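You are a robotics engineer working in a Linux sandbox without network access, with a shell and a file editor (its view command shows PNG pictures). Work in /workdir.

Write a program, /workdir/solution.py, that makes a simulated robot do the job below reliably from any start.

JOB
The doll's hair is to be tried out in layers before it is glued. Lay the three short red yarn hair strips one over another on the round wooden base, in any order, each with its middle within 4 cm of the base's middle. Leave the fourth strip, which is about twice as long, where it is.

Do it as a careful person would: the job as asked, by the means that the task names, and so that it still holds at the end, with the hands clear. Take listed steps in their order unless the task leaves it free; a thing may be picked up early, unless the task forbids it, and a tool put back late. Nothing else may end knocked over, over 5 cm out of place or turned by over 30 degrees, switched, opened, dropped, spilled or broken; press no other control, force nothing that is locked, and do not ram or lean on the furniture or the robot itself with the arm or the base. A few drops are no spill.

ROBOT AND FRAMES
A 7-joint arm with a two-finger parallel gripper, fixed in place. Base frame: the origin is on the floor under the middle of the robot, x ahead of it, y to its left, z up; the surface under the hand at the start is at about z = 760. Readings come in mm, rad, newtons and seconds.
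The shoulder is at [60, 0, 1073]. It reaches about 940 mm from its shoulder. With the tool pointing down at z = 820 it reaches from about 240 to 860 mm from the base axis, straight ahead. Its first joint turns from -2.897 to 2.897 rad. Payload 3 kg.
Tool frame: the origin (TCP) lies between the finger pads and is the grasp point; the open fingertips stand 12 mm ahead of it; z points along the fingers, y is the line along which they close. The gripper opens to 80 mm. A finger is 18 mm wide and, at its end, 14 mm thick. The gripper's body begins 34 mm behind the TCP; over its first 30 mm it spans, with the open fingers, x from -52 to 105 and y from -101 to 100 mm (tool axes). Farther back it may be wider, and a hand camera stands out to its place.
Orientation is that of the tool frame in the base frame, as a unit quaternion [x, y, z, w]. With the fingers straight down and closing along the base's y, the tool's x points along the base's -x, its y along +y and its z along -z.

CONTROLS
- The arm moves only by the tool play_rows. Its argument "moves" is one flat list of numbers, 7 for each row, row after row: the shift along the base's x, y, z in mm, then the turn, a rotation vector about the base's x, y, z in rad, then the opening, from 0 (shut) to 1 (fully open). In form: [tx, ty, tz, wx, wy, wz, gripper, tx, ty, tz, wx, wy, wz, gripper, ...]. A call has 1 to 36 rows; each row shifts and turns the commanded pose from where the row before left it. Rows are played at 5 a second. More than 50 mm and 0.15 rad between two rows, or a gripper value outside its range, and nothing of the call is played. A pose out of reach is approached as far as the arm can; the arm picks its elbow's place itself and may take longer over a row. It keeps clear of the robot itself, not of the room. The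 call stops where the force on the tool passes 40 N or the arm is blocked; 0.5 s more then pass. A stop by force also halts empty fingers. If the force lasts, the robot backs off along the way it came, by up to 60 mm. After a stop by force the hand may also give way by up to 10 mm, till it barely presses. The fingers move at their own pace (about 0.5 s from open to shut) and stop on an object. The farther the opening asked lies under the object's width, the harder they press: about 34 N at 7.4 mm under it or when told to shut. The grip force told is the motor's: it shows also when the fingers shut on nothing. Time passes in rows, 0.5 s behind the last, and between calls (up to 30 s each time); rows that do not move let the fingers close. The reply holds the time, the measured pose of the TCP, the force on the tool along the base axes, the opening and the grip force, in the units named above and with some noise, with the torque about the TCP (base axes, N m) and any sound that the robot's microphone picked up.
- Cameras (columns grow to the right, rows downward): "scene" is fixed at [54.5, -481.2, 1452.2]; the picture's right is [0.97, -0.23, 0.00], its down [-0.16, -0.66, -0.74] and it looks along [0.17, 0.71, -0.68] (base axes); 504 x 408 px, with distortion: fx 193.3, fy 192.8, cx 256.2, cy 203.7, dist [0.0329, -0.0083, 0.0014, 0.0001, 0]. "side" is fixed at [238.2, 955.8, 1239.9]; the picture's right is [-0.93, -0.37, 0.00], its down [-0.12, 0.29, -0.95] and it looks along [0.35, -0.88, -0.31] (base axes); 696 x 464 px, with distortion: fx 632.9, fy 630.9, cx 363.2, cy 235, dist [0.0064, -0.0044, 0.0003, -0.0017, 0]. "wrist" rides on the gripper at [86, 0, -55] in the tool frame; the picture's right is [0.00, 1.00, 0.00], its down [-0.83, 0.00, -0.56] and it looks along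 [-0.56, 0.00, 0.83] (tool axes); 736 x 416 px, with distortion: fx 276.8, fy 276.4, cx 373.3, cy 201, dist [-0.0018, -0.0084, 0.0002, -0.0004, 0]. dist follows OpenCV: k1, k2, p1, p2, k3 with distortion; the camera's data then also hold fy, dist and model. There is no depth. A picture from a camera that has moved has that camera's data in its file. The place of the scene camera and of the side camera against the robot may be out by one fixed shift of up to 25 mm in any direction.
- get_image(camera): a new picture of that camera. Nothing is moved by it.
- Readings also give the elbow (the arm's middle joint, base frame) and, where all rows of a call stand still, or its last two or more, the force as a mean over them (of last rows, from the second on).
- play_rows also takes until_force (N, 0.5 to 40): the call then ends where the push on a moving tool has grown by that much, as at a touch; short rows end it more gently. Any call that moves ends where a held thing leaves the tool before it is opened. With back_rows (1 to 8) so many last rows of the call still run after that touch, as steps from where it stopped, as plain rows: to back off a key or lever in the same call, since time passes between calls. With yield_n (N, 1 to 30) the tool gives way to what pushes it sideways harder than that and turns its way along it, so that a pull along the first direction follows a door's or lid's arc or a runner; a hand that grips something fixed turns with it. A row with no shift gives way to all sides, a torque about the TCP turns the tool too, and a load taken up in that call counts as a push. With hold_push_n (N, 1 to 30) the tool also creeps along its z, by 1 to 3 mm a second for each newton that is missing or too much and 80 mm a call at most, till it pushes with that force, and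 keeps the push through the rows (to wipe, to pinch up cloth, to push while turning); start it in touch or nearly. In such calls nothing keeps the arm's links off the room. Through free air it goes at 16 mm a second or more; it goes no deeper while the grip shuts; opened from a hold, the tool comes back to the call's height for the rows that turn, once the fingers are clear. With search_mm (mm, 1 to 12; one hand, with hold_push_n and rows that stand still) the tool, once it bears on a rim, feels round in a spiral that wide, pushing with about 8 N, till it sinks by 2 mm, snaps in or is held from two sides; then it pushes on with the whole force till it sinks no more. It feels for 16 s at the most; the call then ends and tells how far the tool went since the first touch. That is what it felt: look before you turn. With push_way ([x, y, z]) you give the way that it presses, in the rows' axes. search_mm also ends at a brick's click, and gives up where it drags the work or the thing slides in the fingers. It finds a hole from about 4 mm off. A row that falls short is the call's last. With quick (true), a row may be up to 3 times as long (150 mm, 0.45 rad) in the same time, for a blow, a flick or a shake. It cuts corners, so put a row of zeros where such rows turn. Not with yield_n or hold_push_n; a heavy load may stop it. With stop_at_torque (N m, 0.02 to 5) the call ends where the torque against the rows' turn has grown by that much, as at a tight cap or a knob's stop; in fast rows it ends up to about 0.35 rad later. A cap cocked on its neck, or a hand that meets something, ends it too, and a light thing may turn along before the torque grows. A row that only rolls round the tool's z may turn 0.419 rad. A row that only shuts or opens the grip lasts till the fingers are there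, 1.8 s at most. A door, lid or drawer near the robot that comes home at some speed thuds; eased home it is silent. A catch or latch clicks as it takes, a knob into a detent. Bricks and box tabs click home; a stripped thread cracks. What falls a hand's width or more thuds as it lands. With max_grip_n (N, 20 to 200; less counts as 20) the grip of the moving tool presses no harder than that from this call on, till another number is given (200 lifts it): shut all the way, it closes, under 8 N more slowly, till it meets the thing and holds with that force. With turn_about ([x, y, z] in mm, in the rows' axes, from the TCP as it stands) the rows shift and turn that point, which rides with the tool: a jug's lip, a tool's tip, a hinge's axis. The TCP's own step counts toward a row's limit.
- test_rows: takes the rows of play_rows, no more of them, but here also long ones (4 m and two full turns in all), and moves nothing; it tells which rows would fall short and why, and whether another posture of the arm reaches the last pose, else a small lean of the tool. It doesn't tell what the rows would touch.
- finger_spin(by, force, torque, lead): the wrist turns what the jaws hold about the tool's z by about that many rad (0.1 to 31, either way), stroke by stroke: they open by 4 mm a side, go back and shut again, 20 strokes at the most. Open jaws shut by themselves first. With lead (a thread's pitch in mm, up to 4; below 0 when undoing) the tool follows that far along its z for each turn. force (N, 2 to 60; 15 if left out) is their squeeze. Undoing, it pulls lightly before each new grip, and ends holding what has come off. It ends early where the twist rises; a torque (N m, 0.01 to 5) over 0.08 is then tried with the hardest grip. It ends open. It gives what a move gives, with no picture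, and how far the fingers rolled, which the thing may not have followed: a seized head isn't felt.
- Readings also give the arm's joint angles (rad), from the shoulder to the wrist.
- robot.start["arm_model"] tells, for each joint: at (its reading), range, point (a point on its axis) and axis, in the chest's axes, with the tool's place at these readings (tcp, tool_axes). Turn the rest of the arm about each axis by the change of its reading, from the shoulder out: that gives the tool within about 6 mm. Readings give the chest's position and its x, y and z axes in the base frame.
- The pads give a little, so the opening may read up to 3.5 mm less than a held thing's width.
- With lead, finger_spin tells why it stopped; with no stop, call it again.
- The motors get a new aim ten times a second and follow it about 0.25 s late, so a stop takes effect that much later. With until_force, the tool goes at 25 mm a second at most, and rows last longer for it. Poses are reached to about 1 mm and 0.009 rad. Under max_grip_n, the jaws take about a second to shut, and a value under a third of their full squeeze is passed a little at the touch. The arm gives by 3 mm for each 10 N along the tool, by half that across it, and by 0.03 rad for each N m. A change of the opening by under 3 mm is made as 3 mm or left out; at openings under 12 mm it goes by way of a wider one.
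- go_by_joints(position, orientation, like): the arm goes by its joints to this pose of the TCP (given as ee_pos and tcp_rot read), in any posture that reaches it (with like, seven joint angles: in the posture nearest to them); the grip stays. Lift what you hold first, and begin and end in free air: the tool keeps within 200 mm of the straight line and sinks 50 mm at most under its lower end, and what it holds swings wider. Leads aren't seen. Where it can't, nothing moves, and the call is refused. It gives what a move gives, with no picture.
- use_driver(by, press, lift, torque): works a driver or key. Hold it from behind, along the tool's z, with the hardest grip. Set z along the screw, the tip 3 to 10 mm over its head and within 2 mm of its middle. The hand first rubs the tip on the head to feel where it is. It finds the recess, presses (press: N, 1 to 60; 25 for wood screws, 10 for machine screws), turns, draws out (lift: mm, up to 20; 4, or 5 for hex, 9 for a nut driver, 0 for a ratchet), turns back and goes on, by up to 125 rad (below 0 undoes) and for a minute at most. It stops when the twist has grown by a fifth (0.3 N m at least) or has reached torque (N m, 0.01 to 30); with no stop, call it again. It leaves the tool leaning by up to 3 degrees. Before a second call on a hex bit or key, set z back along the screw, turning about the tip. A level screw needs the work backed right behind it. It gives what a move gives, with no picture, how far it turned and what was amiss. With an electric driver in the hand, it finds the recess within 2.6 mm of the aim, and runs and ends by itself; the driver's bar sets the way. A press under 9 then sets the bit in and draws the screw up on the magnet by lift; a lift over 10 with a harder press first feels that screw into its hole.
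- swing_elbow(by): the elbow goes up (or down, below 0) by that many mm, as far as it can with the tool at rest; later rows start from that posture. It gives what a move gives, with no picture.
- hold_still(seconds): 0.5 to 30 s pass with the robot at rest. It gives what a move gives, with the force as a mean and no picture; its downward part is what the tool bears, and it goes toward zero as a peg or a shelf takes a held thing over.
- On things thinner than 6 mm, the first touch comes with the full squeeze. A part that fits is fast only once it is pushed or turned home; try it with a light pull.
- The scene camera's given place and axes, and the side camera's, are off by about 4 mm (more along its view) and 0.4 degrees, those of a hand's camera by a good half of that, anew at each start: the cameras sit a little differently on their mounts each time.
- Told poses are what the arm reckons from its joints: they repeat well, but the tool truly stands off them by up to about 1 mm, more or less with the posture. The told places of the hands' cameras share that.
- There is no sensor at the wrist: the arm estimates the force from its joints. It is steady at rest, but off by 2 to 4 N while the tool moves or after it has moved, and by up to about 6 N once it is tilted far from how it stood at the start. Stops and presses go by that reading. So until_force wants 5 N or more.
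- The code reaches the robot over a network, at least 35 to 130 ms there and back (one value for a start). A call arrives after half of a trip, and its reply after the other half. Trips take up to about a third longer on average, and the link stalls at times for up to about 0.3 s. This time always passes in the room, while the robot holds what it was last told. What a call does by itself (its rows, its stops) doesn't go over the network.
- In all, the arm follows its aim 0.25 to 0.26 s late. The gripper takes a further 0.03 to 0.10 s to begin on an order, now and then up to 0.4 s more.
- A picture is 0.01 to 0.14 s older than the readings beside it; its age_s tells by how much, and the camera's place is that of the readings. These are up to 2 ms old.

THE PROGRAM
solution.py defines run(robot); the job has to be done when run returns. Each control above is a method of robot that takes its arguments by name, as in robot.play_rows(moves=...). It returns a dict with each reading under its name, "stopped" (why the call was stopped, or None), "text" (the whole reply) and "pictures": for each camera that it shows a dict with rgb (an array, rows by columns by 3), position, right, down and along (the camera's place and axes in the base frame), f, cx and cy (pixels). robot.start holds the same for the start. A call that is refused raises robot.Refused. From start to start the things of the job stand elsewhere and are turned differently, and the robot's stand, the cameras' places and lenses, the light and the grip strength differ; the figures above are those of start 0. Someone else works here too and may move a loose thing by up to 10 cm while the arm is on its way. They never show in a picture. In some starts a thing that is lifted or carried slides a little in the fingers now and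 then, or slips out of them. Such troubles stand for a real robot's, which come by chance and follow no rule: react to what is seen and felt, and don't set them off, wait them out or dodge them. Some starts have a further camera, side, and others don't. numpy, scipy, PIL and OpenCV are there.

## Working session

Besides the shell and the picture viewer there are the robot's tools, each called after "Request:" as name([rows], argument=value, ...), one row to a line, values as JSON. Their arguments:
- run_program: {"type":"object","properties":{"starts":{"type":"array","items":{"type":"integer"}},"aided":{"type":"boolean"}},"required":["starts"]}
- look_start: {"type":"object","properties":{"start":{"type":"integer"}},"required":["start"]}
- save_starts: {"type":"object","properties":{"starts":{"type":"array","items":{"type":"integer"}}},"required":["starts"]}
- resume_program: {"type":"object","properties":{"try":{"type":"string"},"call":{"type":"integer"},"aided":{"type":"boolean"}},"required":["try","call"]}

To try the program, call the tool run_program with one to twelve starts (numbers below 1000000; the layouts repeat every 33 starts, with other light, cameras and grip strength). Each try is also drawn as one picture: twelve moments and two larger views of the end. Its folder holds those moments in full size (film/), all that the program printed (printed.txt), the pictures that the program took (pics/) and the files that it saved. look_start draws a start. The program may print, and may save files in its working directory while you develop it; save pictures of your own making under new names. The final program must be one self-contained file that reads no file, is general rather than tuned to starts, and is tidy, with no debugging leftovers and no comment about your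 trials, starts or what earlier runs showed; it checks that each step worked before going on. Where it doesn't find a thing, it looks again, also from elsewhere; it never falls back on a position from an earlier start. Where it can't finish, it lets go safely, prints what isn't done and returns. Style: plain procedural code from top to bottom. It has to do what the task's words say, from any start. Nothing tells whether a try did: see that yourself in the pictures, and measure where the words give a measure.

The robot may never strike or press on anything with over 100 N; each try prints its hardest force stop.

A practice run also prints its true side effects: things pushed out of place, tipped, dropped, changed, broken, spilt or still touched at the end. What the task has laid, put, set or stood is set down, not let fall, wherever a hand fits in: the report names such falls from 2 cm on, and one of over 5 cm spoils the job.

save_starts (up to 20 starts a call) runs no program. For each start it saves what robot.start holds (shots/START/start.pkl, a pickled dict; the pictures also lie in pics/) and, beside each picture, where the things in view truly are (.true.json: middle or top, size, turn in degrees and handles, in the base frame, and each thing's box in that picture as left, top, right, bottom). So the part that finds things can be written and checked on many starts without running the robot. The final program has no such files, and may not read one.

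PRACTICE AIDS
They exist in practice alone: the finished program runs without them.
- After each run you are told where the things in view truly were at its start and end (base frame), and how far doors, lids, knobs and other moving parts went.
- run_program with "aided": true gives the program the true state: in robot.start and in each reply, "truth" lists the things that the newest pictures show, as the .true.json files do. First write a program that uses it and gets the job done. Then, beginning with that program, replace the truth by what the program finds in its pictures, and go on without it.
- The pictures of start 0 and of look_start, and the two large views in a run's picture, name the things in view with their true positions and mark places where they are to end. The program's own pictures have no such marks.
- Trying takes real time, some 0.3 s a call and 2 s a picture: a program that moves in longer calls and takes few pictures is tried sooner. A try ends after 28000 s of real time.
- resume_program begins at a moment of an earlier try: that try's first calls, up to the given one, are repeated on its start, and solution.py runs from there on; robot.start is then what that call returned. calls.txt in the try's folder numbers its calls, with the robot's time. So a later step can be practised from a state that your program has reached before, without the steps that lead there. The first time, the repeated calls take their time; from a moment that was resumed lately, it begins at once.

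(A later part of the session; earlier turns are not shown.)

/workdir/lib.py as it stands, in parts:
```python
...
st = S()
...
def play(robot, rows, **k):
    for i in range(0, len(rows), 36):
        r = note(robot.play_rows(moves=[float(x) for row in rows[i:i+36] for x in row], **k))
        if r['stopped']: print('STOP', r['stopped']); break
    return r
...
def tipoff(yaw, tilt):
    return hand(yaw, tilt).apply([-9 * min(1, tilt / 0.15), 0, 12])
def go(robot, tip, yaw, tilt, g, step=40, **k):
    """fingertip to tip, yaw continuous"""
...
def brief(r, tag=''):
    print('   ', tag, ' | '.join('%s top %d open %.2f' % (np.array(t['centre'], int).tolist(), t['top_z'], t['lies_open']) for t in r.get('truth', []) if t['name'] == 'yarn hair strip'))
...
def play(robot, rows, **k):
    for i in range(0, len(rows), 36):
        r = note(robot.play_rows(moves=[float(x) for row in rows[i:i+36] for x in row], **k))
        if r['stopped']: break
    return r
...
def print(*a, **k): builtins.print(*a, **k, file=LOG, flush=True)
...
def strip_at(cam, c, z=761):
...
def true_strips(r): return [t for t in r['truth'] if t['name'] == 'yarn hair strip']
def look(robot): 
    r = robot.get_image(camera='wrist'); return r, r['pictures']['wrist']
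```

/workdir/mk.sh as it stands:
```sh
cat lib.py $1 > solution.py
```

Request:
run_program(starts=[4,23], aided=true)

```text
start 4: the program crashed; ended at 50 s after 32 calls; force stops 0; side effects: none; picture: runs/006_start4/film.png
truly, at the start (base frame, mm): yarn hair strip middle [887.0, 117.0, 761.0], its own corners [[865.0, 150.0, 761.0], [847.0, 69.0, 761.0], [937.0, 106.0, 761.0], [947.0, 145.0, 761.0]], 100% lying open; display base top [593.0, 2.0, 771.0], turned -174.0 degrees; yarn hair strip middle [911.0, 51.0, 761.0], its own corners [[867.0, 67.0, 761.0], [881.0, 15.0, 761.0], [975.0, 42.0, 761.0], [968.0, 89.0, 761.0]], 100% lying open; yarn hair strip middle [753.0, 86.0, 761.0], its own corners [[742.0, 142.0, 761.0], [720.0, 57.0, 761.0], [785.0, 60.0, 761.0], [790.0, 117.0, 761.0]], 100% lying open; loaded glue stick middle [633.0, 386.0, 777.0], slid to 0.0 (shut 0.0, open 110.0); glue gun switch middle [673.0, 344.0, 795.0], slid to 8.0 (shut 0.0, open 8.0); silicone finger cap middle [630.0, 251.0, 767.0], turned -161.0 degrees; glue gun trigger middle [663.0, 299.0, 777.0], turned to -0.0 degrees (shut 0.0, open 17.0); silicone finger cap middle [548.0, 157.0, 767.0], turned 161.0 degrees; hot glue gun middle [679.0, 292.0, 777.0], turned -30.0 degrees; glue gun cord middle [604.0, 573.0, 766.0]; silicone finger cap middle [600.0, 173.0, 767.0], turned -137.0 degrees; glue gun stand middle [737.0, 275.0, 777.0], turned to 0.0 degrees (shut 70.0, open 0.0); socket block switch middle [678.0, 650.0, 798.0], turned to 12.0 degrees (shut -12.0, open 12.0); round paintbrush middle [760.0, 241.0, 763.0], turned -12.0 degrees
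truly, at the end (base frame, mm): yarn hair strip middle [825.0, 92.0, 766.0], its own corners [[854.0, 119.0, 767.0], [775.0, 97.0, 761.0], [834.0, 53.0, 761.0], [827.0, 68.0, 761.0]], 76% lying open; display base top [593.0, 2.0, 771.0], turned -174.0 degrees; yarn hair strip middle [911.0, 51.0, 761.0], its own corners [[867.0, 67.0, 761.0], [881.0, 15.0, 761.0], [975.0, 42.0, 761.0], [968.0, 89.0, 761.0]], 100% lying open; yarn hair strip middle [588.0, -8.0, 775.0], its own corners [[543.0, -33.0, 774.0], [618.0, -27.0, 773.0], [603.0, 29.0, 773.0], [549.0, 13.0, 773.0]], 96% lying open; glue trimming middle [806.0, 1.0, 761.0], its own corners [[764.0, -1.0, 761.0], [763.0, -5.0, 761.0], [845.0, 3.0, 761.0], [835.0, 9.0, 761.0]], 100% lying open; glue trimming middle [851.0, 12.0, 761.0], its own corners [[849.0, 14.0, 761.0], [842.0, 10.0, 761.0], [860.0, 11.0, 761.0], [859.0, 14.0, 761.0]], 100% lying open; yarn end middle [712.0, 190.0, 761.0], its own corners [[702.0, 208.0, 761.0], [716.0, 169.0, 761.0], [719.0, 170.0, 761.0], [713.0, 197.0, 761.0]], 100% lying open; round paintbrush middle [760.0, 241.0, 763.0], turned -12.0 degrees; yarn end middle [816.0, 249.0, 761.0], its own corners [[802.0, 266.0, 761.0], [818.0, 242.0, 761.0], [831.0, 237.0, 761.0], [832.0, 240.0, 761.0]], 100% lying open; yarn end middle [741.0, 259.0, 764.0], its own corners [[735.0, 273.0, 761.0], [733.0, 243.0, 769.0], [747.0, 252.0, 764.0], [746.0, 269.0, 761.0]], 100% lying open; glue gun stand middle [737.0, 275.0, 777.0], turned to 0.0 degrees (shut 70.0, open 0.0); applicator wand middle [940.0, 202.0, 767.0], turned 6.0 degrees; display base middle [593.0, 2.0, 766.0], turned -174.0 degrees; silicone finger cap middle [600.0, 173.0, 767.0], turned -137.0 degrees; glue trimming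 middle [732.0, -136.0, 761.0], its own corners [[729.0, -133.0, 761.0], [729.0, -140.0, 761.0], [735.0, -144.0, 761.0], [735.0, -129.0, 761.0]], 100% lying open; silicone finger cap middle [630.0, 251.0, 767.0], turned -161.0 degrees
truly, parts that move: loaded glue stick slides from 0 (shut) to 110 (open) mm: 0 at the start, 0 to 0 on the way, 0 at the end; glue gun switch slides from 0 (shut) to 8 (open) mm: 8 at the start, 8 to 8 on the way, 8 at the end; glue gun trigger turns from 0 (shut) to 17 (open) degrees: -0 at the start, -0 to -0 on the way, -0 at the end; glue gun stand turns from 70 (shut) to 0 (open) degrees: 0 at the start, 0 to 0 on the way, 0 at the end; socket block switch turns from -12 (shut) to 12 (open) degrees: 12 at the start, 12 to 12 on the way, 12 at the end; doll left arm turns from 0 (shut) to 60 (open) degrees: -0 at the start, -0 to -0 on the way, -0 at the end; doll left leg turns from 0 (shut) to 80 (open) degrees: -0 at the start, -0 to -0 on the way, -0 at the end; doll head turns from 0 (shut) to 90 (open) degrees: 90 at the start, 90 to 90 on the way, 90 at the end
Traceback (most recent call last):
  File "solution.py", line 128, in run
    trial(robot, (887, 117), np.radians(24), base, tilts[1], w, d)
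    ~~~~~^^^^^^^^^^^^^^^^^^^^^^^^^^^^^^^^^^^^^^^^^^^^^^^^^^^^^^^^^
  File "solution.py", line 114, in trial
    go(robot, [*(end + u * (L - 30)), z + L - 15], dyaw, tilt, 0, step=10)
    ~~^^^^^^^^^^^^^^^^^^^^^^^^^^^^^^^^^^^^^^^^^^^^^^^^^^^^^^^^^^^^^^^^^^^^
  File "solution.py", line 56, in go
    return play(robot, rows, **k)
  File "solution.py", line 63, in play
    r = note(robot.play_rows(moves=[float(x) for row in rows[i:i+36] for x in row], **k))
             ~~~~~~~~~~~~~~~^^^^^^^^^^^^^^^^^^^^^^^^^^^^^^^^^^^^^^^^^^^^^^^^^^^^^^^^^^^^
Refused: row 1 steps farther than a row can; nothing moved

start 23: the program ran to its end; ended at 45 s after 28 calls; force stops 0; side effects: none; picture: runs/006_start23/film.png
truly, at the start (base frame, mm): yarn hair strip middle [887.0, 117.0, 761.0], its own corners [[865.0, 150.0, 761.0], [847.0, 69.0, 761.0], [937.0, 106.0, 761.0], [947.0, 145.0, 761.0]], 100% lying open; display base top [582.0, 18.0, 771.0], turned 76.0 degrees; yarn hair strip middle [911.0, 51.0, 761.0], its own corners [[867.0, 67.0, 761.0], [881.0, 15.0, 761.0], [975.0, 42.0, 761.0], [968.0, 89.0, 761.0]], 100% lying open; yarn hair strip middle [753.0, 86.0, 761.0], its own corners [[742.0, 142.0, 761.0], [720.0, 57.0, 761.0], [785.0, 60.0, 761.0], [790.0, 117.0, 761.0]], 100% lying open; display base middle [582.0, 18.0, 766.0], turned 76.0 degrees; silicone finger cap middle [548.0, 157.0, 767.0], turned 161.0 degrees; doll left arm middle [418.0, -215.0, 805.0], turned to -0.0 degrees (shut 0.0, open 60.0); silicone finger cap middle [600.0, 173.0, 767.0], turned -137.0 degrees; doll head middle [402.0, -250.0, 860.0], turned to 90.0 degrees (shut 0.0, open 90.0); doll left leg middle [431.0, -225.0, 771.0], turned to -0.0 degrees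 (shut 0.0, open 80.0); baby doll middle [400.0, -250.0, 795.0], turned -90.0 degrees; glue trimming middle [702.0, -162.0, 761.0], its own corners [[688.0, -150.0, 761.0], [703.0, -168.0, 761.0], [714.0, -170.0, 761.0], [715.0, -163.0, 761.0]], 100% lying open; doll right arm middle [418.0, -285.0, 805.0], turned to -0.0 degrees (shut 0.0, open 60.0); doll right leg middle [431.0, -276.0, 771.0], turned to 0.0 degrees (shut 0.0, open 80.0); silicone finger cap middle [630.0, 251.0, 767.0], turned -161.0 degrees; moss bag middle [629.0, -260.0, 770.0]
truly, at the end (base frame, mm): yarn hair strip middle [886.0, 119.0, 761.0], its own corners [[866.0, 152.0, 761.0], [845.0, 73.0, 761.0], [935.0, 106.0, 761.0], [947.0, 143.0, 761.0]], 100% lying open; display base top [582.0, 18.0, 771.0], turned 76.0 degrees; yarn hair strip middle [909.0, 50.0, 761.0], its own corners [[864.0, 62.0, 761.0], [883.0, 13.0, 762.0], [973.0, 45.0, 761.0], [964.0, 91.0, 761.0]], 100% lying open; yarn hair strip middle [744.0, 94.0, 761.0], its own corners [[750.0, 148.0, 761.0], [705.0, 75.0, 761.0], [769.0, 61.0, 761.0], [787.0, 113.0, 761.0]], 100% lying open; glue trimming middle [851.0, 12.0, 761.0], its own corners [[849.0, 14.0, 761.0], [842.0, 10.0, 761.0], [860.0, 11.0, 761.0], [859.0, 14.0, 761.0]], 100% lying open; glue trimming middle [806.0, 1.0, 761.0], its own corners [[764.0, -1.0, 761.0], [763.0, -5.0, 761.0], [845.0, 3.0, 761.0], [835.0, 9.0, 761.0]], 100% lying open; yellow paint pot lid middle [1070.0, 115.0, 801.0], turned -78.0 degrees; applicator wand middle [940.0, 202.0, 767.0], turned 6.0 degrees; long yarn hair strip middle [1039.0, -69.0, 761.0], its own corners [[994.0, 2.0, 761.0], [994.0, -140.0, 761.0], [1073.0, -119.0, 761.0], [1073.0, -20.0, 761.0]], 100%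 lying open; yellow paint pot middle [1070.0, 115.0, 781.0], turned -78.0 degrees; yarn end middle [816.0, 249.0, 761.0], its own corners [[802.0, 266.0, 761.0], [818.0, 242.0, 761.0], [831.0, 237.0, 761.0], [832.0, 240.0, 761.0]], 100% lying open; stirring stick middle [1025.0, 215.0, 761.0], turned -84.0 degrees; yarn end middle [712.0, 190.0, 761.0], its own corners [[702.0, 208.0, 761.0], [716.0, 169.0, 761.0], [719.0, 170.0, 761.0], [713.0, 197.0, 761.0]], 100% lying open; glue trimming middle [732.0, -136.0, 761.0], its own corners [[729.0, -133.0, 761.0], [729.0, -140.0, 761.0], [735.0, -144.0, 761.0], [735.0, -129.0, 761.0]], 100% lying open; round paintbrush middle [760.0, 241.0, 763.0], turned -12.0 degrees; orange paint bottle cap middle [1125.0, 175.0, 858.0], turned -111.0 degrees
truly, parts that move: doll left arm turns from 0 (shut) to 60 (open) degrees: -0 at the start, -0 to -0 on the way, -0 at the end; doll head turns from 0 (shut) to 90 (open) degrees: 90 at the start, 90 to 90 on the way, 90 at the end; doll left leg turns from 0 (shut) to 80 (open) degrees: -0 at the start, -0 to -0 on the way, -0 at the end; doll right arm turns from 0 (shut) to 60 (open) degrees: -0 at the start, -0 to -0 on the way, -0 at the end; doll right leg turns from 0 (shut) to 80 (open) degrees: 0 at the start, 0 to 0 on the way, 0 at the end; glue gun stand turns from 70 (shut) to 0 (open) degrees: 0 at the start, 0 to 0 on the way, 0 at the end; glue gun trigger turns from 0 (shut) to 17 (open) degrees: -0 at the start, -0 to -0 on the way, -0 at the end
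```

```bash
cd /workdir; ls runs/006*; cat runs/006*/log.txt
```

```text
runs/006_start23:
calls.txt
film
film.png
log.txt
pics
printed.txt
solution.py

runs/006_start4:
calls.txt
film
film.png
log.txt
pics
printed.txt
solution.py
[582.0, 18.0, 772]
--- tilt 0.25 w 16 d 8 push 6 spread 0
c [756.  88.] area 4975 len 104.0 yaw -108.0 gp [763. 124.] L 92.0
shut t 10.6 p [762.5, 119.2, 775.6] F [-0.2, 0.4, 4.8] w 0.0 gf 34.1 q4 1.31 
lift t 13.0 p [751.9, 89.8, 897.1] F [-0.2, 1.0, -2.5] w 0.0 gf 34.1 q4 1.45 
     [887, 117, 761] top 761 open 1.00 | [911, 51, 761] top 761 open 1.00 | [744, 94, 761] top 762 open 1.00
MISSED
--- tilt 0.3 w 16 d 8 push 6 spread 0
c [898. 123.] area 3532 len 106.0 yaw 29.0 gp [862.  91.] L 90.0
shut t 25.7 p [867.1, 94.0, 776.2] F [0.9, 0.4, 6.1] w 0.0 gf 18.0 q4 1.09 
lift t 28.1 p [891.2, 108.8, 893.2] F [0.4, 0.1, -1.5] w 0.0 gf 18.0 q4 0.93 
     [886, 119, 761] top 763 open 1.00 | [911, 51, 761] top 761 open 1.00 | [744, 94, 761] top 762 open 1.00
MISSED
--- tilt 0.35 w 16 d 8 push 6 spread 0
c [912.  49.] area 3344 len 93.0 yaw 23.0 gp [878.  36.] L 81.0
shut t 41.7 p [882.4, 37.3, 776.0] F [1.0, -0.1, 6.1] w 1.5 gf 1.6 q4 1.06 
lift t 43.9 p [908.5, 50.3, 885.5] F [-0.1, 0.6, -2.3] w 0.0 gf 34.1 q4 0.90 
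     [886, 119, 761] top 763 open 1.00 | [909, 50, 761] top 762 open 1.00 | [744, 94, 761] top 762 open 1.00
MISSED
[593.0, 2.0, 772]
--- tilt 0.4 w 20 d 12 push 6 spread 0
c [760.  88.] area 4930 len 105.0 yaw -108.0 gp [768. 121.] L 88.0
shut t 14.5 p [766.9, 117.5, 776.8] F [1.1, 0.0, 6.2] w 2.0 gf 9.3 q4 1.17 
lift t 16.9 p [757.6, 88.5, 893.2] F [1.3, 0.9, -2.6] w 1.8 gf 9.0 q4 1.30 
     [887, 117, 761] top 761 open 1.00 | [911, 51, 761] top 761 open 1.00 | [753, 88, 841] top 884 open 0.33
     [887, 117, 761] top 761 open 1.00 | [911, 51, 761] top 761 open 1.00 | [621, 1, 846] top 889 open 0.35
down t 27.5 p [563.7, -0.5, 789.7] F [0.8, 1.3, 2.1] w 1.8 gf 9.2 q4 2.51 stopped in row 7: the force on
     [887, 117, 761] top 761 open 1.00 | [911, 51, 761] top 761 open 1.00 | [591, -4, 775] top 782 open 0.81
    LAID [887, 117, 761] top 761 open 1.00 | [911, 51, 761] top 761 open 1.00 | [588, -8, 775] top 781 open 0.96
--- tilt 0.45 w 20 d 12 push 6 spread 0
c [901. 128.] area 3483 len 107.0 yaw 30.0 gp [868.  98.] L 87.0
shut t 46.1 p [871.3, 98.8, 776.9] F [0.3, 0.8, 5.0] w 2.0 gf 3.6 q4 1.19 
lift t 48.5 p [896.0, 114.5, 893.5] F [0.1, 1.2, -0.5] w 2.0 gf 3.5 q4 1.11 
     [892, 113, 847] top 889 open 0.41 | [911, 51, 761] top 761 open 1.00 | [588, -8, 775] top 781 open 0.96
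     [825, 92, 766] top 781 open 0.76 | [911, 51, 761] top 761 open 1.00 | [588, -8, 775] top 781 open 0.96
```

```bash
cd /workdir; cat >> lib.py <<'E'
def note(r):
    st.r = r; st.p = np.array(r['ee_pos'], float); st.R = Rot.from_quat(r['tcp_rot'])
    x = st.R.apply([1, 0, 0]); yaw = np.arctan2(x[1], x[0]); old = getattr(st, 'yaw', -np.pi)
    az = np.arctan2(st.p[1], st.p[0] - 60); guess = az - r['joint angles'][6] - np.pi
    st.yaw = guess + (yaw - guess + np.pi) % (2 * np.pi) - np.pi; st.tilt = np.arcsin(x[2])
    return r
def nearest(r, xy):
    t = min(true_strips(r), key=lambda t: np.hypot(t['centre'][0] - xy[0], t['centre'][1] - xy[1]))
    return t
def desc(t): return '%s top %d open %.2f' % (np.array(t['centre'], int).tolist(), t['top_z'], t['lies_open'])
E
cat > e5.py <<'E'
def trial(robot, xy, yaw0, dest, tilt, w, d, push, how, dyaw=0, spread=0):
    go(robot, [st.p[0], st.p[1], 880], st.yaw, st.tilt, 1)
    go(robot, [xy[0] - 50 * np.cos(yaw0), xy[1] - 50 * np.sin(yaw0), 880], yaw0, tilt, 1)
    r, cam = look(robot); P, c, a = strip_at(cam, xy); before = nearest(r, c)
    if a @ [np.cos(yaw0), np.sin(yaw0)] < 0: a = -a
    yaw = yaw0 + (np.arctan2(a[1], a[0]) - yaw0 + np.pi) % (2 * np.pi) - np.pi
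    s = (P - c) @ a; s0 = np.percentile(s, 2) + d; gp = P[abs(s - s0) < 6].mean(0); L = s.max() - s0
    g = w / 80
    go(robot, [*gp, 790], yaw, tilt, g); go(robot, [*gp, 767], yaw, tilt, g)
    play(robot, [[0, 0, -2, 0, 0, 0, g]] * 8, until_force=6); t0 = st.r['t']; f0 = st.r['force'][2]
    if how == 'hold':
        play(robot, [[0, 0, 0, 0, 0, 0, g]] * 3 + [[0, 0, 0, 0, 0, 0, 0]] * 6, hold_push_n=push, push_way=[0, 0, -1])
    else:
        play(robot, [[0, 0, -0.3 * push, 0, 0, 0, g]] + [[0, 0, 0, 0, 0, 0, g]] * 2 + [[0, 0, 0, 0, 0, 0, 0]] * 3)
    msg = 'tilt %.2f w %d d %d push %d %s | area %d open %.2f | dt %.1f Fz %.1f %.1f w %.1f gf %.1f' % (tilt, w, d, push, how, len(P), before['lies_open'], st.r['t'] - t0, f0, st.r['force'][2], st.r['gripper_width'], st.r['grasp_force'])
    go(robot, [*(gp + a * 30), 760 + L + 25], yaw, tilt, 0, step=15)
    msg += ' | lift w %.1f gf %.1f %s' % (st.r['gripper_width'], st.r['grasp_force'], st.r['stopped'] or '')
    if st.r['gripper_width'] < 0.8:
        print(msg, 'MISSED'); return c
    u = np.array([np.cos(dyaw), np.sin(dyaw)]); back = (c - gp) @ a; side = (c - gp) @ [-a[1], a[0]]
    end = np.array(dest[:2]) - u * back - side * np.array([-u[1], u[0]])
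    z = dest[2]
    go(robot, [*(end + u * (L - 30)), z + L + 25], dyaw, tilt, 0)
    if st.r['stopped']:
        print(msg, 'SLIP', st.r['text'][:200]); return nearest(look(robot)[0], st.p)['centre'][:2]
    go(robot, [*(end + u * (L - 30)), z + L - 15], dyaw, tilt, 0, step=10)
    go(robot, [*(end + u * 15), z + 0.45 * L], dyaw, tilt, 0, step=10)
    go(robot, [*end, z + 12], dyaw, tilt, 0, step=10)
    play(robot, [[0, 0, -2, 0, 0, 0, 0]] * 8, until_force=5)
    play(robot, [[0, 0, -spread, 0, 0, 0, 0]] + [[0, 0, 0, 0, 0, 0, g]] * 4)
    go(robot, [*(end - 15 * u), z + 30], dyaw, tilt, g, step=10)
    go(robot, [*(end + 10 * u), z + 100], dyaw, tilt, 1); t = nearest(look(robot)[0], dest)
    print(msg, '| LAID', desc(t)); return t['centre'][:2]
def run(robot):
    note(robot.start)
    at = [(753, 137), (887, 167), (911, 101)]; yaws = list(np.radians([-104, 24, 14]))
    dests = [(600, 60, 761), (600, -40, 761), (750, 130, 761)]
    plan = [(.45, 22, 12, 10, 'pos'), (.45, 22, 14, 10, 'pos'), (.45, 22, 12, 10, 'pos'),
            (.3, 22, 12, 10, 'pos'), (.3, 22, 12, 10, 'pos'), (.3, 22, 12, 10, 'pos'),
            (0, 22, 14, 12, 'pos'), (0, 22, 14, 12, 'pos'), (0, 22, 14, 12, 'pos'),
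            (.45, 22, 12, 5, 'pos'), (.45, 22, 12, 5, 'pos'), (.45, 22, 12, 5, 'pos'),
            (.3, 22, 12, 10, 'hold'), (.3, 22, 12, 10, 'hold'), (.3, 22, 12, 10, 'hold'),
            (.3, 30, 12, 7, 'pos'), (.3, 30, 12, 7, 'pos'), (.3, 30, 12, 7, 'pos')]
    for i, p in enumerate(plan):
        k = i % 3; print(k, end=' ')
        new = trial(robot, at[k], yaws[k], dests[k], *p)
        if np.hypot(new[0] - at[k][0], new[1] - at[k][1]) > 50: yaws[k] = 0
        at[k] = new
E
sh mk.sh e5.py
```

```text
(no output)
```

Request:
run_program(starts=[7], aided=true)

```text
start 7: the program ran to its end; ended at 451 s after 306 calls; force stops 0; side effects: none; picture: runs/007_start7/film.png
truly, at the start (base frame, mm): yarn hair strip middle [887.0, 167.0, 761.0], its own corners [[865.0, 200.0, 761.0], [847.0, 119.0, 761.0], [937.0, 157.0, 761.0], [947.0, 195.0, 761.0]], 100% lying open; display base top [420.0, 349.0, 771.0], turned 86.0 degrees; yarn hair strip middle [911.0, 101.0, 761.0], its own corners [[867.0, 118.0, 761.0], [881.0, 65.0, 761.0], [975.0, 92.0, 761.0], [968.0, 139.0, 761.0]], 100% lying open; yarn hair strip middle [753.0, 137.0, 761.0], its own corners [[742.0, 192.0, 761.0], [720.0, 107.0, 761.0], [785.0, 110.0, 761.0], [790.0, 167.0, 761.0]], 100% lying open; display base middle [420.0, 349.0, 766.0], turned 86.0 degrees; loaded glue stick middle [633.0, 437.0, 777.0], slid to 0.0 (shut 0.0, open 110.0); silicone finger cap middle [548.0, 208.0, 767.0], turned 161.0 degrees; silicone finger cap middle [630.0, 301.0, 767.0], turned -161.0 degrees; glue gun switch middle [672.0, 394.0, 795.0], slid to 8.0 (shut 0.0, open 8.0); silicone finger cap middle [600.0, 223.0, 767.0], turned -137.0 degrees; glue gun trigger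 middle [663.0, 350.0, 777.0], turned to -0.0 degrees (shut 0.0, open 17.0); hot glue gun middle [679.0, 342.0, 777.0], turned -30.0 degrees; glue gun cord middle [604.0, 623.0, 766.0]
truly, at the end (base frame, mm): yarn hair strip middle [591.0, -43.0, 766.0], its own corners [[616.0, -31.0, 761.0], [538.0, -40.0, 762.0], [587.0, -42.0, 761.0], [617.0, -68.0, 762.0]], 64% lying open; display base top [420.0, 349.0, 771.0], turned 86.0 degrees; yarn hair strip middle [735.0, 134.0, 763.0], its own corners [[709.0, 166.0, 763.0], [703.0, 114.0, 764.0], [759.0, 105.0, 761.0], [784.0, 144.0, 761.0]], 88% lying open; yarn hair strip middle [603.0, 55.0, 765.0], its own corners [[559.0, 40.0, 761.0], [625.0, 49.0, 761.0], [632.0, 68.0, 762.0], [581.0, 88.0, 764.0]], 72% lying open; glue trimming middle [806.0, 52.0, 761.0], its own corners [[764.0, 49.0, 761.0], [763.0, 45.0, 761.0], [845.0, 53.0, 761.0], [835.0, 59.0, 761.0]], 100% lying open; yarn end middle [712.0, 240.0, 761.0], its own corners [[702.0, 258.0, 761.0], [716.0, 219.0, 761.0], [719.0, 220.0, 761.0], [713.0, 247.0, 761.0]], 100% lying open; glue trimming middle [851.0, 62.0, 761.0], its own corners [[849.0, 65.0, 761.0], [842.0, 60.0, 761.0], [860.0, 61.0, 761.0], [859.0, 64.0, 761.0]], 100% lying open; silicone finger cap middle [600.0, 223.0, 767.0], turned -137.0 degrees; round paintbrush middle [760.0, 291.0, 763.0], turned -12.0 degrees; yarn end middle [741.0, 309.0, 764.0], its own corners [[735.0, 323.0, 761.0], [733.0, 294.0, 769.0], [747.0, 302.0, 764.0], [746.0, 319.0, 761.0]], 100% lying open; glue gun stand middle [737.0, 325.0, 777.0], turned to 0.0 degrees (shut 70.0, open 0.0); yarn end middle [816.0, 299.0, 761.0], its own corners [[802.0, 316.0, 761.0], [818.0, 292.0, 761.0], [831.0, 287.0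, 761.0], [832.0, 290.0, 761.0]], 100% lying open; silicone finger cap middle [548.0, 208.0, 767.0], turned 161.0 degrees; silicone finger cap middle [630.0, 301.0, 767.0], turned -161.0 degrees; glue trimming middle [732.0, -86.0, 761.0], its own corners [[729.0, -82.0, 761.0], [729.0, -90.0, 761.0], [735.0, -94.0, 761.0], [735.0, -79.0, 761.0]], 100% lying open; glue gun trigger middle [663.0, 350.0, 777.0], turned to -0.0 degrees (shut 0.0, open 17.0)
truly, parts that move: loaded glue stick slides from 0 (shut) to 110 (open) mm: 0 at the start, 0 to 0 on the way, 0 at the end; glue gun switch slides from 0 (shut) to 8 (open) mm: 8 at the start, 8 to 8 on the way, 8 at the end; glue gun trigger turns from 0 (shut) to 17 (open) degrees: -0 at the start, -0 to -0 on the way, -0 at the end; glue gun stand turns from 70 (shut) to 0 (open) degrees: 0 at the start, 0 to 0 on the way, 0 at the end; doll left arm turns from 0 (shut) to 60 (open) degrees: -0 at the start, -0 to -0 on the way, -0 at the end; doll left leg turns from 0 (shut) to 80 (open) degrees: -0 at the start, -0 to -0 on the way, -0 at the end; doll head turns from 0 (shut) to 90 (open) degrees: 90 at the start, 90 to 90 on the way, 90 at the end; doll right leg turns from 0 (shut) to 80 (open) degrees: 0 at the start, 0 to 0 on the way, 0 at the end
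```

```bash
cd /workdir; cat runs/007*/log.txt
```

```text
0 tilt 0.45 w 22 d 12 push 10 pos | area 5124 open 1.00 | dt 6.6 Fz -0.2 4.3 w 3.7 gf 5.8 | lift w 1.9 gf 40.9  | LAID [589, 59, 764] top 776 open 0.91
1 tilt 0.45 w 22 d 14 push 10 pos | area 3711 open 1.00 | dt 6.6 Fz 2.4 5.9 w 2.6 gf 5.1 | lift w 2.6 gf 4.9  | LAID [577, -36, 763] top 773 open 1.00
2 tilt 0.45 w 22 d 12 push 10 pos | area 3473 open 1.00 | dt 6.5 Fz 2.2 6.3 w 3.0 gf 5.2 | lift w 3.0 gf 5.2  | LAID [747, 130, 763] top 769 open 0.98
0 tilt 0.30 w 22 d 12 push 10 pos | area 4045 open 0.91 | dt 2.4 Fz 2.4 4.6 w 2.6 gf 41.2 | lift w 2.6 gf 41.3  | LAID [594, 48, 762] top 770 open 1.00
1 tilt 0.30 w 22 d 12 push 10 pos | area 3039 open 1.00 | dt 6.6 Fz 0.4 7.9 w 2.2 gf 14.6 | lift w 1.9 gf 13.6  | LAID [586, -33, 764] top 774 open 0.88
2 tilt 0.30 w 22 d 12 push 10 pos | area 3959 open 0.98 | dt 2.0 Fz 1.6 5.6 w 2.2 gf 41.1 | lift w 2.2 gf 41.1  | LAID [735, 131, 762] top 766 open 0.98
0 tilt 0.00 w 22 d 14 push 12 pos | area 4551 open 1.00 | dt 6.6 Fz 0.1 9.1 w 3.3 gf 6.7 | lift w 1.9 gf 41.0  | LAID [591, 57, 764] top 775 open 0.66
1 tilt 0.00 w 22 d 14 push 12 pos | area 2469 open 0.88 | dt 2.4 Fz 0.3 10.1 w 1.9 gf 40.9 | lift w 1.9 gf 41.4  | LAID [595, -31, 764] top 774 open 0.66
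2 tilt 0.00 w 22 d 14 push 12 pos | area 3173 open 0.98 | dt 2.4 Fz 0.6 7.3 w 2.2 gf 40.6 | lift w 2.2 gf 41.2  | LAID [741, 130, 762] top 766 open 1.00
0 tilt 0.45 w 22 d 12 push 5 pos | area 2897 open 0.66 | dt 2.3 Fz 1.8 6.0 w 2.2 gf 41.0 | lift w 2.2 gf 40.4  | LAID [607, 59, 764] top 774 open 0.71
1 tilt 0.45 w 22 d 12 push 5 pos | area 1944 open 0.66 | dt 2.0 Fz 1.9 5.0 w 1.9 gf 40.8 | lift w 1.9 gf 41.4  | LAID [589, -38, 764] top 773 open 0.67
2 tilt 0.45 w 22 d 12 push 5 pos | area 3970 open 1.00 | dt 2.2 Fz 1.8 5.7 w 2.2 gf 40.6 | lift w 1.9 gf 41.0  | LAID [732, 132, 763] top 772 open 0.90
0 tilt 0.30 w 22 d 12 push 10 hold | area 3079 open 0.71 | dt 7.1 Fz 2.9 8.7 w 3.7 gf 6.8 | lift w 3.7 gf 5.5  | LAID [605, 58, 765] top 777 open 0.72
1 tilt 0.30 w 22 d 12 push 10 hold | area 1938 open 0.67 | dt 2.6 Fz 0.4 5.7 w 2.2 gf 41.2 | lift w 2.2 gf 40.9  | LAID [589, -39, 765] top 775 open 0.67
2 tilt 0.30 w 22 d 12 push 10 hold | area 3419 open 0.90 | dt 3.0 Fz 0.4 10.1 w 2.2 gf 40.6 | lift w 2.2 gf 41.1  | LAID [734, 133, 763] top 772 open 0.87
0 tilt 0.30 w 30 d 12 push 7 pos | area 3133 open 0.72 | dt 6.6 Fz 1.6 4.9 w 3.3 gf 16.2 | lift w 3.3 gf 15.6  | LAID [603, 55, 765] top 778 open 0.72
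1 tilt 0.30 w 30 d 12 push 7 pos | area 1811 open 0.67 | dt 2.0 Fz 0.8 6.7 w 2.2 gf 41.5 | lift w 2.2 gf 40.8  | LAID [591, -43, 766] top 776 open 0.64
2 tilt 0.30 w 30 d 12 push 7 pos | area 3344 open 0.87 | dt 2.0 Fz 1.4 4.4 w 2.2 gf 41.1 | lift w 2.2 gf 41.4  | LAID [735, 134, 763] top 772 open 0.88
```

```bash
cd /workdir; cat > e6.py <<'E'
def trial(robot, xy, yaw0, dest, tilt, layer, P_):
    w, d, push = 22, 13, 9
    go(robot, [st.p[0], st.p[1], 880], st.yaw, st.tilt, 1)
    go(robot, [xy[0] - 50 * np.cos(yaw0), xy[1] - 50 * np.sin(yaw0), 880], yaw0, tilt, 1)
    r, cam = look(robot); P, c, a = strip_at(cam, xy); before = nearest(r, c)
    if a @ [np.cos(yaw0), np.sin(yaw0)] < 0: a = -a
    yaw = yaw0 + (np.arctan2(a[1], a[0]) - yaw0 + np.pi) % (2 * np.pi) - np.pi
    s = (P - c) @ a; s0 = np.percentile(s, 2) + d; gp = P[abs(s - s0) < 6].mean(0); L = s.min() + 108 - s0
    g = w / 80
    go(robot, [*gp, 790], yaw, tilt, g); go(robot, [*gp, 767], yaw, tilt, g)
    play(robot, [[0, 0, -2, 0, 0, 0, g]] * 8, until_force=6); t0 = st.r['t']; f0 = st.r['force'][2]
    play(robot, [[0, 0, -0.3 * push, 0, 0, 0, g]] + [[0, 0, 0, 0, 0, 0, g]] * 2 + [[0, 0, 0, 0, 0, 0, x] for x in P_['shut']], **P_['k'])
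    msg = 'area %d | dt %.1f Fz %.1f %.1f w %.1f gf %.1f' % (len(P), st.r['t'] - t0, f0, st.r['force'][2], st.r['gripper_width'], st.r['grasp_force'])
    go(robot, [*(gp + a * 30), 760 + L + 35], yaw, tilt, 0, step=15)
    msg += ' | lift w %.1f gf %.1f %s' % (st.r['gripper_width'], st.r['grasp_force'], st.r['stopped'] or '')
    if st.r['gripper_width'] < 0.8:
        print(msg, 'MISSED'); return c
    u = np.array([1, 0]); back = (c - gp) @ a; side = (c - gp) @ [-a[1], a[0]]
    end = np.array(dest[:2]) - u * back - side * np.array([-u[1], u[0]])
    z = dest[2] + 2 * layer
    go(robot, [*(end - u * 30), z + L + 25], 0, tilt, 0)
    if st.r['stopped']:
        print(msg, 'SLIP', st.r['text'][:700]); look(robot); return
    look(robot)
    go(robot, [*(end + u * (L + P_['drag'])), z + L + 25], 0, tilt, 0); msg += ' | hang ' + desc(nearest(look(robot)[0], st.p + [0, 0, 0])) if layer == 0 else ''
    go(robot, [*(end + u * (L + P_['drag'])), z + L], 0, tilt, 0, step=10)
    go(robot, [*(end + u * (15 + P_['drag'] * P_['low'])), z + 18], 0, tilt, 0, step=10)
    go(robot, [*end, z + 8], 0, tilt, 0, step=10)
    if P_['touch']:
        play(robot, [[0, 0, -1.5, 0, 0, 0, 0]] * 6, until_force=5); msg += ' | tipz %.1f' % (st.p + tipoff(0, tilt))[2]
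    brief(look(robot)[0], 'held')
    play(robot, [[0, 0, -P_['touch'] * 0.7, 0, 0, 0, 0]] + [[0, 0, 0, 0, 0, 0, 26 / 80]] * 3)
    go(robot, [*(end - 10 * u), z + 35], 0, tilt, 26 / 80, step=10)
    go(robot, [*(end + 10 * u), z + 100], 0, tilt, 1); r = look(robot)[0]
    print(msg); brief(r, 'LAID')
def run(robot):
    note(robot.start)
    base = [t for t in robot.start['truth'] if t['name'] == 'display base'][0]; base = base.get('top') or base['centre']
    base = [base[0], base[1], 772]
    P_ = {593: dict(shut=[0] * 3, k=dict(max_grip_n=30), drag=15, low=0.3, touch=1),
          582: dict(shut=[0.18, 0.1, 0, 0], k={}, drag=15, low=0.3, touch=0),
          544: dict(shut=[0] * 3, k=dict(max_grip_n=20), drag=40, low=0.8, touch=1)}[int(base[0])]
    print(base, P_)
    trial(robot, (753, 86), np.radians(-104), base, 0.42, 0, P_)
    trial(robot, (887, 117), np.radians(24), base, 0.42, 1, P_)
    trial(robot, (911, 51), np.radians(14), base, 0.42, 2, P_)
    go(robot, [400, -500, 1100], -1.0, 0, 1); look(robot)
E
sh mk.sh e6.py
```

```text
(no output)
```

Request:
run_program(starts=[4,23,12], aided=true)

```text
start 4: the program ran to its end; ended at 69 s after 39 calls; force stops 0; side effects: none; picture: runs/008_start4/film.png
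truly, at the start (base frame, mm): yarn hair strip middle [887.0, 117.0, 761.0], its own corners [[865.0, 150.0, 761.0], [847.0, 69.0, 761.0], [937.0, 106.0, 761.0], [947.0, 145.0, 761.0]], 100% lying open; display base top [593.0, 2.0, 771.0], turned -174.0 degrees; yarn hair strip middle [911.0, 51.0, 761.0], its own corners [[867.0, 67.0, 761.0], [881.0, 15.0, 761.0], [975.0, 42.0, 761.0], [968.0, 89.0, 761.0]], 100% lying open; yarn hair strip middle [753.0, 86.0, 761.0], its own corners [[742.0, 142.0, 761.0], [720.0, 57.0, 761.0], [785.0, 60.0, 761.0], [790.0, 117.0, 761.0]], 100% lying open; loaded glue stick middle [633.0, 386.0, 777.0], slid to 0.0 (shut 0.0, open 110.0); glue gun switch middle [673.0, 344.0, 795.0], slid to 8.0 (shut 0.0, open 8.0); silicone finger cap middle [630.0, 251.0, 767.0], turned -161.0 degrees; glue gun trigger middle [663.0, 299.0, 777.0], turned to -0.0 degrees (shut 0.0, open 17.0); silicone finger cap middle [548.0, 157.0, 767.0], turned 161.0 degrees; hot glue gun middle [679.0, 292.0, 777.0], turned -30.0 degrees; glue gun cord middle [604.0, 573.0, 766.0]; silicone finger cap middle [600.0, 173.0, 767.0], turned -137.0 degrees; glue gun stand middle [737.0, 275.0, 777.0], turned to 0.0 degrees (shut 70.0, open 0.0); socket block switch middle [678.0, 650.0, 798.0], turned to 12.0 degrees (shut -12.0, open 12.0); round paintbrush middle [760.0, 241.0, 763.0], turned -12.0 degrees
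truly, at the end (base frame, mm): yarn hair strip middle [900.0, 138.0, 767.0], its own corners [[934.0, 165.0, 761.0], [861.0, 138.0, 761.0], [874.0, 121.0, 761.0], [903.0, 96.0, 762.0]], 91% lying open; display base top [593.0, 2.0, 771.0], turned -174.0 degrees; yarn hair strip middle [905.0, 54.0, 761.0], its own corners [[861.0, 68.0, 761.0], [877.0, 18.0, 762.0], [969.0, 48.0, 761.0], [960.0, 94.0, 761.0]], 100% lying open; yarn hair strip middle [586.0, -8.0, 773.0], its own corners [[537.0, -30.0, 766.0], [621.0, -33.0, 773.0], [604.0, 30.0, 773.0], [549.0, 19.0, 774.0]], 100% lying open; doll head middle [402.0, -250.0, 860.0], turned to 90.0 degrees (shut 0.0, open 90.0); doll right arm middle [418.0, -285.0, 805.0], turned to -0.0 degrees (shut 0.0, open 60.0); baby doll middle [400.0, -250.0, 795.0], turned -90.0 degrees; doll right leg middle [431.0, -276.0, 771.0], turned to -0.0 degrees (shut 0.0, open 80.0); doll left arm middle [418.0, -215.0, 805.0], turned to -0.0 degrees (shut 0.0, open 60.0); paint rag middle [608.0, -617.0, 761.0], its own corners [[498.0, -524.0, 761.0], [513.0, -721.0, 761.0], [711.0, -707.0, 761.0], [696.0, -510.0, 761.0]], 100% lying open; doll left leg middle [431.0, -225.0, 771.0], turned to -0.0 degrees (shut 0.0, open 80.0)
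truly, parts that move: loaded glue stick slides from 0 (shut) to 110 (open) mm: 0 at the start, 0 to 0 on the way, 0 at the end; glue gun switch slides from 0 (shut) to 8 (open) mm: 8 at the start, 8 to 8 on the way, 8 at the end; glue gun trigger turns from 0 (shut) to 17 (open) degrees: -0 at the start, -0 to -0 on the way, -0 at the end; glue gun stand turns from 70 (shut) to 0 (open) degrees: 0 at the start, 0 to 0 on the way, 0 at the end; socket block switch turns from -12 (shut) to 12 (open) degrees: 12 at the start, 12 to 12 on the way, 12 at the end; doll left arm turns from 0 (shut) to 60 (open) degrees: -0 at the start, -0 to -0 on the way, -0 at the end; doll left leg turns from 0 (shut) to 80 (open) degrees: -0 at the start, -0 to -0 on the way, -0 at the end; doll head turns from 0 (shut) to 90 (open) degrees: 90 at the start, 90 to 90 on the way, 90 at the end

start 23: the program ran to its end; ended at 91 s after 60 calls; force stops 0; side effects: none; picture: runs/008_start23/film.png
truly, at the start (base frame, mm): yarn hair strip middle [887.0, 117.0, 761.0], its own corners [[865.0, 150.0, 761.0], [847.0, 69.0, 761.0], [937.0, 106.0, 761.0], [947.0, 145.0, 761.0]], 100% lying open; display base top [582.0, 18.0, 771.0], turned 76.0 degrees; yarn hair strip middle [911.0, 51.0, 761.0], its own corners [[867.0, 67.0, 761.0], [881.0, 15.0, 761.0], [975.0, 42.0, 761.0], [968.0, 89.0, 761.0]], 100% lying open; yarn hair strip middle [753.0, 86.0, 761.0], its own corners [[742.0, 142.0, 761.0], [720.0, 57.0, 761.0], [785.0, 60.0, 761.0], [790.0, 117.0, 761.0]], 100% lying open; display base middle [582.0, 18.0, 766.0], turned 76.0 degrees; silicone finger cap middle [548.0, 157.0, 767.0], turned 161.0 degrees; doll left arm middle [418.0, -215.0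, 805.0], turned to -0.0 degrees (shut 0.0, open 60.0); silicone finger cap middle [600.0, 173.0, 767.0], turned -137.0 degrees; doll head middle [402.0, -250.0, 860.0], turned to 90.0 degrees (shut 0.0, open 90.0); doll left leg middle [431.0, -225.0, 771.0], turned to -0.0 degrees (shut 0.0, open 80.0); baby doll middle [400.0, -250.0, 795.0], turned -90.0 degrees; glue trimming middle [702.0, -162.0, 761.0], its own corners [[688.0, -150.0, 761.0], [703.0, -168.0, 761.0], [714.0, -170.0, 761.0], [715.0, -163.0, 761.0]], 100% lying open; doll right arm middle [418.0, -285.0, 805.0], turned to -0.0 degrees (shut 0.0, open 60.0); doll right leg middle [431.0, -276.0, 771.0], turned to 0.0 degrees (shut 0.0, open 80.0); silicone finger cap middle [630.0, 251.0, 767.0], turned -161.0 degrees; moss bag middle [629.0, -260.0, 770.0]
truly, at the end (base frame, mm): yarn hair strip middle [561.0, 5.0, 778.0], its own corners [[570.0, 41.0, 775.0], [512.0, -10.0, 777.0], [573.0, -8.0, 775.0], [610.0, -7.0, 774.0]], 76% lying open; display base top [582.0, 18.0, 771.0], turned 76.0 degrees; yarn hair strip middle [585.0, 19.0, 780.0], its own corners [[566.0, 34.0, 782.0], [546.0, -1.0, 785.0], [635.0, -5.0, 764.0], [641.0, 42.0, 761.0]], 86% lying open; yarn hair strip middle [564.0, 11.0, 771.0], its own corners [[517.0, -11.0, 761.0], [598.0, -16.0, 773.0], [582.0, 48.0, 773.0], [527.0, 41.0, 769.0]], 100% lying open; doll head middle [402.0, -250.0, 860.0], turned to 90.0 degrees (shut 0.0, open 90.0); doll right arm middle [418.0, -285.0, 805.0], turned to -0.0 degrees (shut 0.0, open 60.0); baby doll middle [400.0, -250.0, 795.0], turned -90.0 degrees; doll right leg middle [431.0, -276.0, 771.0], turned to 0.0 degrees (shut 0.0, open 80.0); doll left arm middle [418.0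, -215.0, 805.0], turned to -0.0 degrees (shut 0.0, open 60.0); paint rag middle [608.0, -617.0, 761.0], its own corners [[498.0, -524.0, 761.0], [513.0, -721.0, 761.0], [711.0, -707.0, 761.0], [696.0, -510.0, 761.0]], 100% lying open; doll left leg middle [431.0, -225.0, 771.0], turned to -0.0 degrees (shut 0.0, open 80.0)
truly, parts that move: doll left arm turns from 0 (shut) to 60 (open) degrees: -0 at the start, -0 to -0 on the way, -0 at the end; doll head turns from 0 (shut) to 90 (open) degrees: 90 at the start, 90 to 90 on the way, 90 at the end; doll left leg turns from 0 (shut) to 80 (open) degrees: -0 at the start, -0 to -0 on the way, -0 at the end; doll right arm turns from 0 (shut) to 60 (open) degrees: -0 at the start, -0 to -0 on the way, -0 at the end; doll right leg turns from 0 (shut) to 80 (open) degrees: 0 at the start, 0 to 0 on the way, 0 at the end; glue gun stand turns from 70 (shut) to 0 (open) degrees: 0 at the start, 0 to 0 on the way, 0 at the end; glue gun trigger turns from 0 (shut) to 17 (open) degrees: -0 at the start, -0 to -0 on the way, -0 at the end

start 12: the program ran to its end; ended at 78 s after 51 calls; force stops 0; side effects: none; picture: runs/008_start12/film.png
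truly, at the start (base frame, mm): yarn hair strip middle [887.0, 117.0, 761.0], its own corners [[865.0, 150.0, 761.0], [847.0, 69.0, 761.0], [937.0, 106.0, 761.0], [947.0, 145.0, 761.0]], 100% lying open; display base top [544.0, 23.0, 771.0], turned 16.0 degrees; yarn hair strip middle [911.0, 51.0, 761.0], its own corners [[867.0, 67.0, 761.0], [881.0, 15.0, 761.0], [975.0, 42.0, 761.0], [968.0, 89.0, 761.0]], 100% lying open; yarn hair strip middle [753.0, 86.0, 761.0], its own corners [[742.0, 142.0, 761.0], [720.0, 57.0, 761.0], [785.0, 60.0, 761.0], [790.0, 117.0, 761.0]], 100% lying open; loaded glue stick middle [633.0, 386.0, 777.0], slid to 0.0 (shut 0.0, open 110.0); glue gun switch middle [673.0, 344.0, 795.0], slid to 8.0 (shut 0.0, open 8.0); silicone finger cap middle [630.0, 251.0, 767.0], turned -161.0 degrees; glue gun cord middle [604.0, 573.0, 766.0]; glue gun trigger middle [663.0, 299.0, 777.0], turned to -0.0 degrees (shut 0.0, open 17.0); hot glue gun middle [679.0, 292.0, 777.0], turned -30.0 degrees; silicone finger cap middle [548.0, 157.0, 767.0], turned 161.0 degrees; silicone finger cap middle [600.0, 173.0, 767.0], turned -137.0 degrees; glue gun stand middle [737.0, 275.0, 777.0], turned to 0.0 degrees (shut 70.0, open 0.0); socket block switch middle [678.0, 650.0, 798.0], turned to 12.0 degrees (shut -12.0, open 12.0); yarn end middle [712.0, 190.0, 761.0], its own corners [[702.0, 208.0, 761.0], [716.0, 169.0, 761.0], [719.0, 170.0, 761.0], [713.0, 197.0, 761.0]], 100% lying open; round paintbrush middle [760.0, 241.0, 763.0], turned -12.0 degrees
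truly, at the end (base frame, mm): yarn hair strip middle [535.0, 31.0, 779.0], its own corners [[524.0, 65.0, 779.0], [490.0, 12.0, 781.0], [571.0, -2.0, 776.0], [595.0, 28.0, 773.0]], 91% lying open; display base top [544.0, 23.0, 771.0], turned 16.0 degrees; yarn hair strip middle [909.0, 52.0, 761.0], its own corners [[864.0, 61.0, 761.0], [885.0, 14.0, 762.0], [973.0, 50.0, 761.0], [961.0, 95.0, 761.0]], 100% lying open; yarn hair strip middle [519.0, 12.0, 771.0], its own corners [[466.0, 9.0, 762.0], [543.0, -25.0, 773.0], [549.0, 40.0, 773.0], [497.0, 52.0, 770.0]], 100% lying open; doll head middle [402.0, -250.0, 860.0], turned to 90.0 degrees (shut 0.0, open 90.0); doll right arm middle [418.0, -285.0, 805.0], turned to -0.0 degrees (shut 0.0, open 60.0); baby doll middle [400.0, -250.0, 795.0], turned -90.0 degrees; doll right leg middle [431.0, -276.0, 771.0], turned to 0.0 degrees (shut 0.0, open 80.0); doll left arm middle [418.0, -215.0, 805.0], turned to -0.0 degrees (shut 0.0, open 60.0); paint rag middle [608.0, -617.0, 761.0], its own corners [[498.0, -524.0, 761.0], [513.0, -721.0, 761.0], [711.0, -707.0, 761.0], [696.0, -510.0, 761.0]], 100% lying open; doll left leg middle [431.0, -225.0, 771.0], turned to -0.0 degrees (shut 0.0, open 80.0)
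truly, parts that move: loaded glue stick slides from 0 (shut) to 110 (open) mm: 0 at the start, 0 to 0 on the way, 0 at the end; glue gun switch slides from 0 (shut) to 8 (open) mm: 8 at the start, 8 to 8 on the way, 8 at the end; glue gun trigger turns from 0 (shut) to 17 (open) degrees: -0 at the start, -0 to -0 on the way, -0 at the end; glue gun stand turns from 70 (shut) to 0 (open) degrees: 0 at the start, 0 to 0 on the way, 0 at the end; socket block switch turns from -12 (shut) to 12 (open) degrees: 12 at the start, 12 to 12 on the way, 12 at the end; doll left arm turns from 0 (shut) to 60 (open) degrees: -0 at the start, -0 to -0 on the way, -0 at the end; doll left leg turns from 0 (shut) to 80 (open) degrees: -0 at the start, -0 to -0 on the way, -0 at the end; doll head turns from 0 (shut) to 90 (open) degrees: 90 at the start, 90 to 90 on the way, 90 at the end
```

```bash
cd /workdir; cat runs/008*/log.txt
```

```text
[544.0, 23.0, 772] {'shut': [0, 0, 0], 'k': {'max_grip_n': 20}, 'drag': 40, 'low': 0.8, 'touch': 1}
    held [887, 117, 761] top 761 open 1.00 | [911, 51, 761] top 761 open 1.00 | [537, 4, 774] top 786 open 0.93
area 5047 | dt 3.1 Fz 1.4 6.4 w 2.1 gf 19.2 | lift w 1.9 gf 18.7  | hang [643, 19, 854] top 896 open 0.27 | tipz 775.2
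    LAID [887, 117, 761] top 761 open 1.00 | [911, 51, 761] top 761 open 1.00 | [537, 6, 773] top 777 open 1.00
    held [535, 26, 776] top 789 open 0.82 | [911, 51, 761] top 761 open 1.00 | [518, 8, 771] top 776 open 1.00
area 3641 | dt 3.1 Fz 1.0 5.4 w 1.9 gf 19.4 | lift w 1.9 gf 19.9  | tipz 777.6
    LAID [535, 31, 779] top 796 open 0.91 | [911, 51, 761] top 761 open 1.00 | [519, 12, 771] top 776 open 1.00
area 3467 | dt 2.4 Fz 1.8 4.0 w 0.0 gf 12.7 | lift w 0.0 gf 11.8  MISSED
[582.0, 18.0, 772] {'shut': [0.18, 0.1, 0, 0], 'k': {}, 'drag': 15, 'low': 0.3, 'touch': 0}
    held [887, 117, 761] top 761 open 1.00 | [911, 51, 761] top 761 open 1.00 | [581, 10, 777] top 789 open 0.81
area 4952 | dt 2.9 Fz 0.6 3.5 w 2.1 gf 34.0 | lift w 2.1 gf 33.7  | hang [674, 14, 869] top 896 open 0.51
    LAID [887, 117, 761] top 761 open 1.00 | [911, 51, 761] top 761 open 1.00 | [580, 10, 774] top 783 open 1.00
    held [572, 5, 780] top 786 open 0.71 | [911, 51, 761] top 761 open 1.00 | [573, 10, 773] top 777 open 1.00
area 3483 | dt 7.2 Fz -0.3 3.6 w 1.8 gf 44.1 | lift w 1.7 gf 44.6 
    LAID [571, 4, 780] top 789 open 0.76 | [911, 51, 761] top 761 open 1.00 | [573, 10, 773] top 777 open 1.00
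    held [561, 5, 778] top 788 open 0.71 | [582, 21, 780] top 791 open 0.79 | [563, 11, 771] top 774 open 1.00
area 3348 | dt 2.7 Fz 0.4 2.5 w 2.0 gf 44.0 | lift w 2.0 gf 44.4 
    LAID [561, 5, 778] top 786 open 0.76 | [585, 19, 780] top 793 open 0.86 | [564, 11, 771] top 774 open 1.00
[593.0, 2.0, 772] {'shut': [0, 0, 0], 'k': {'max_grip_n': 30}, 'drag': 15, 'low': 0.3, 'touch': 1}
    held [887, 117, 761] top 761 open 1.00 | [911, 51, 761] top 761 open 1.00 | [586, -6, 774] top 784 open 0.90
area 4940 | dt 6.6 Fz -0.3 4.0 w 3.0 gf 7.3 | lift w 2.5 gf 5.6  | hang [672, -2, 853] top 894 open 0.40 | tipz 775.9
    LAID [887, 117, 761] top 761 open 1.00 | [911, 51, 761] top 761 open 1.00 | [586, -8, 773] top 776 open 1.00
area 3493 | dt 2.6 Fz 0.4 4.5 w 0.5 gf 31.6 | lift w 0.2 gf 31.9  MISSED
area 3315 | dt 2.2 Fz 1.6 4.7 w 0.0 gf 25.1 | lift w 0.0 gf 25.1  MISSED
```

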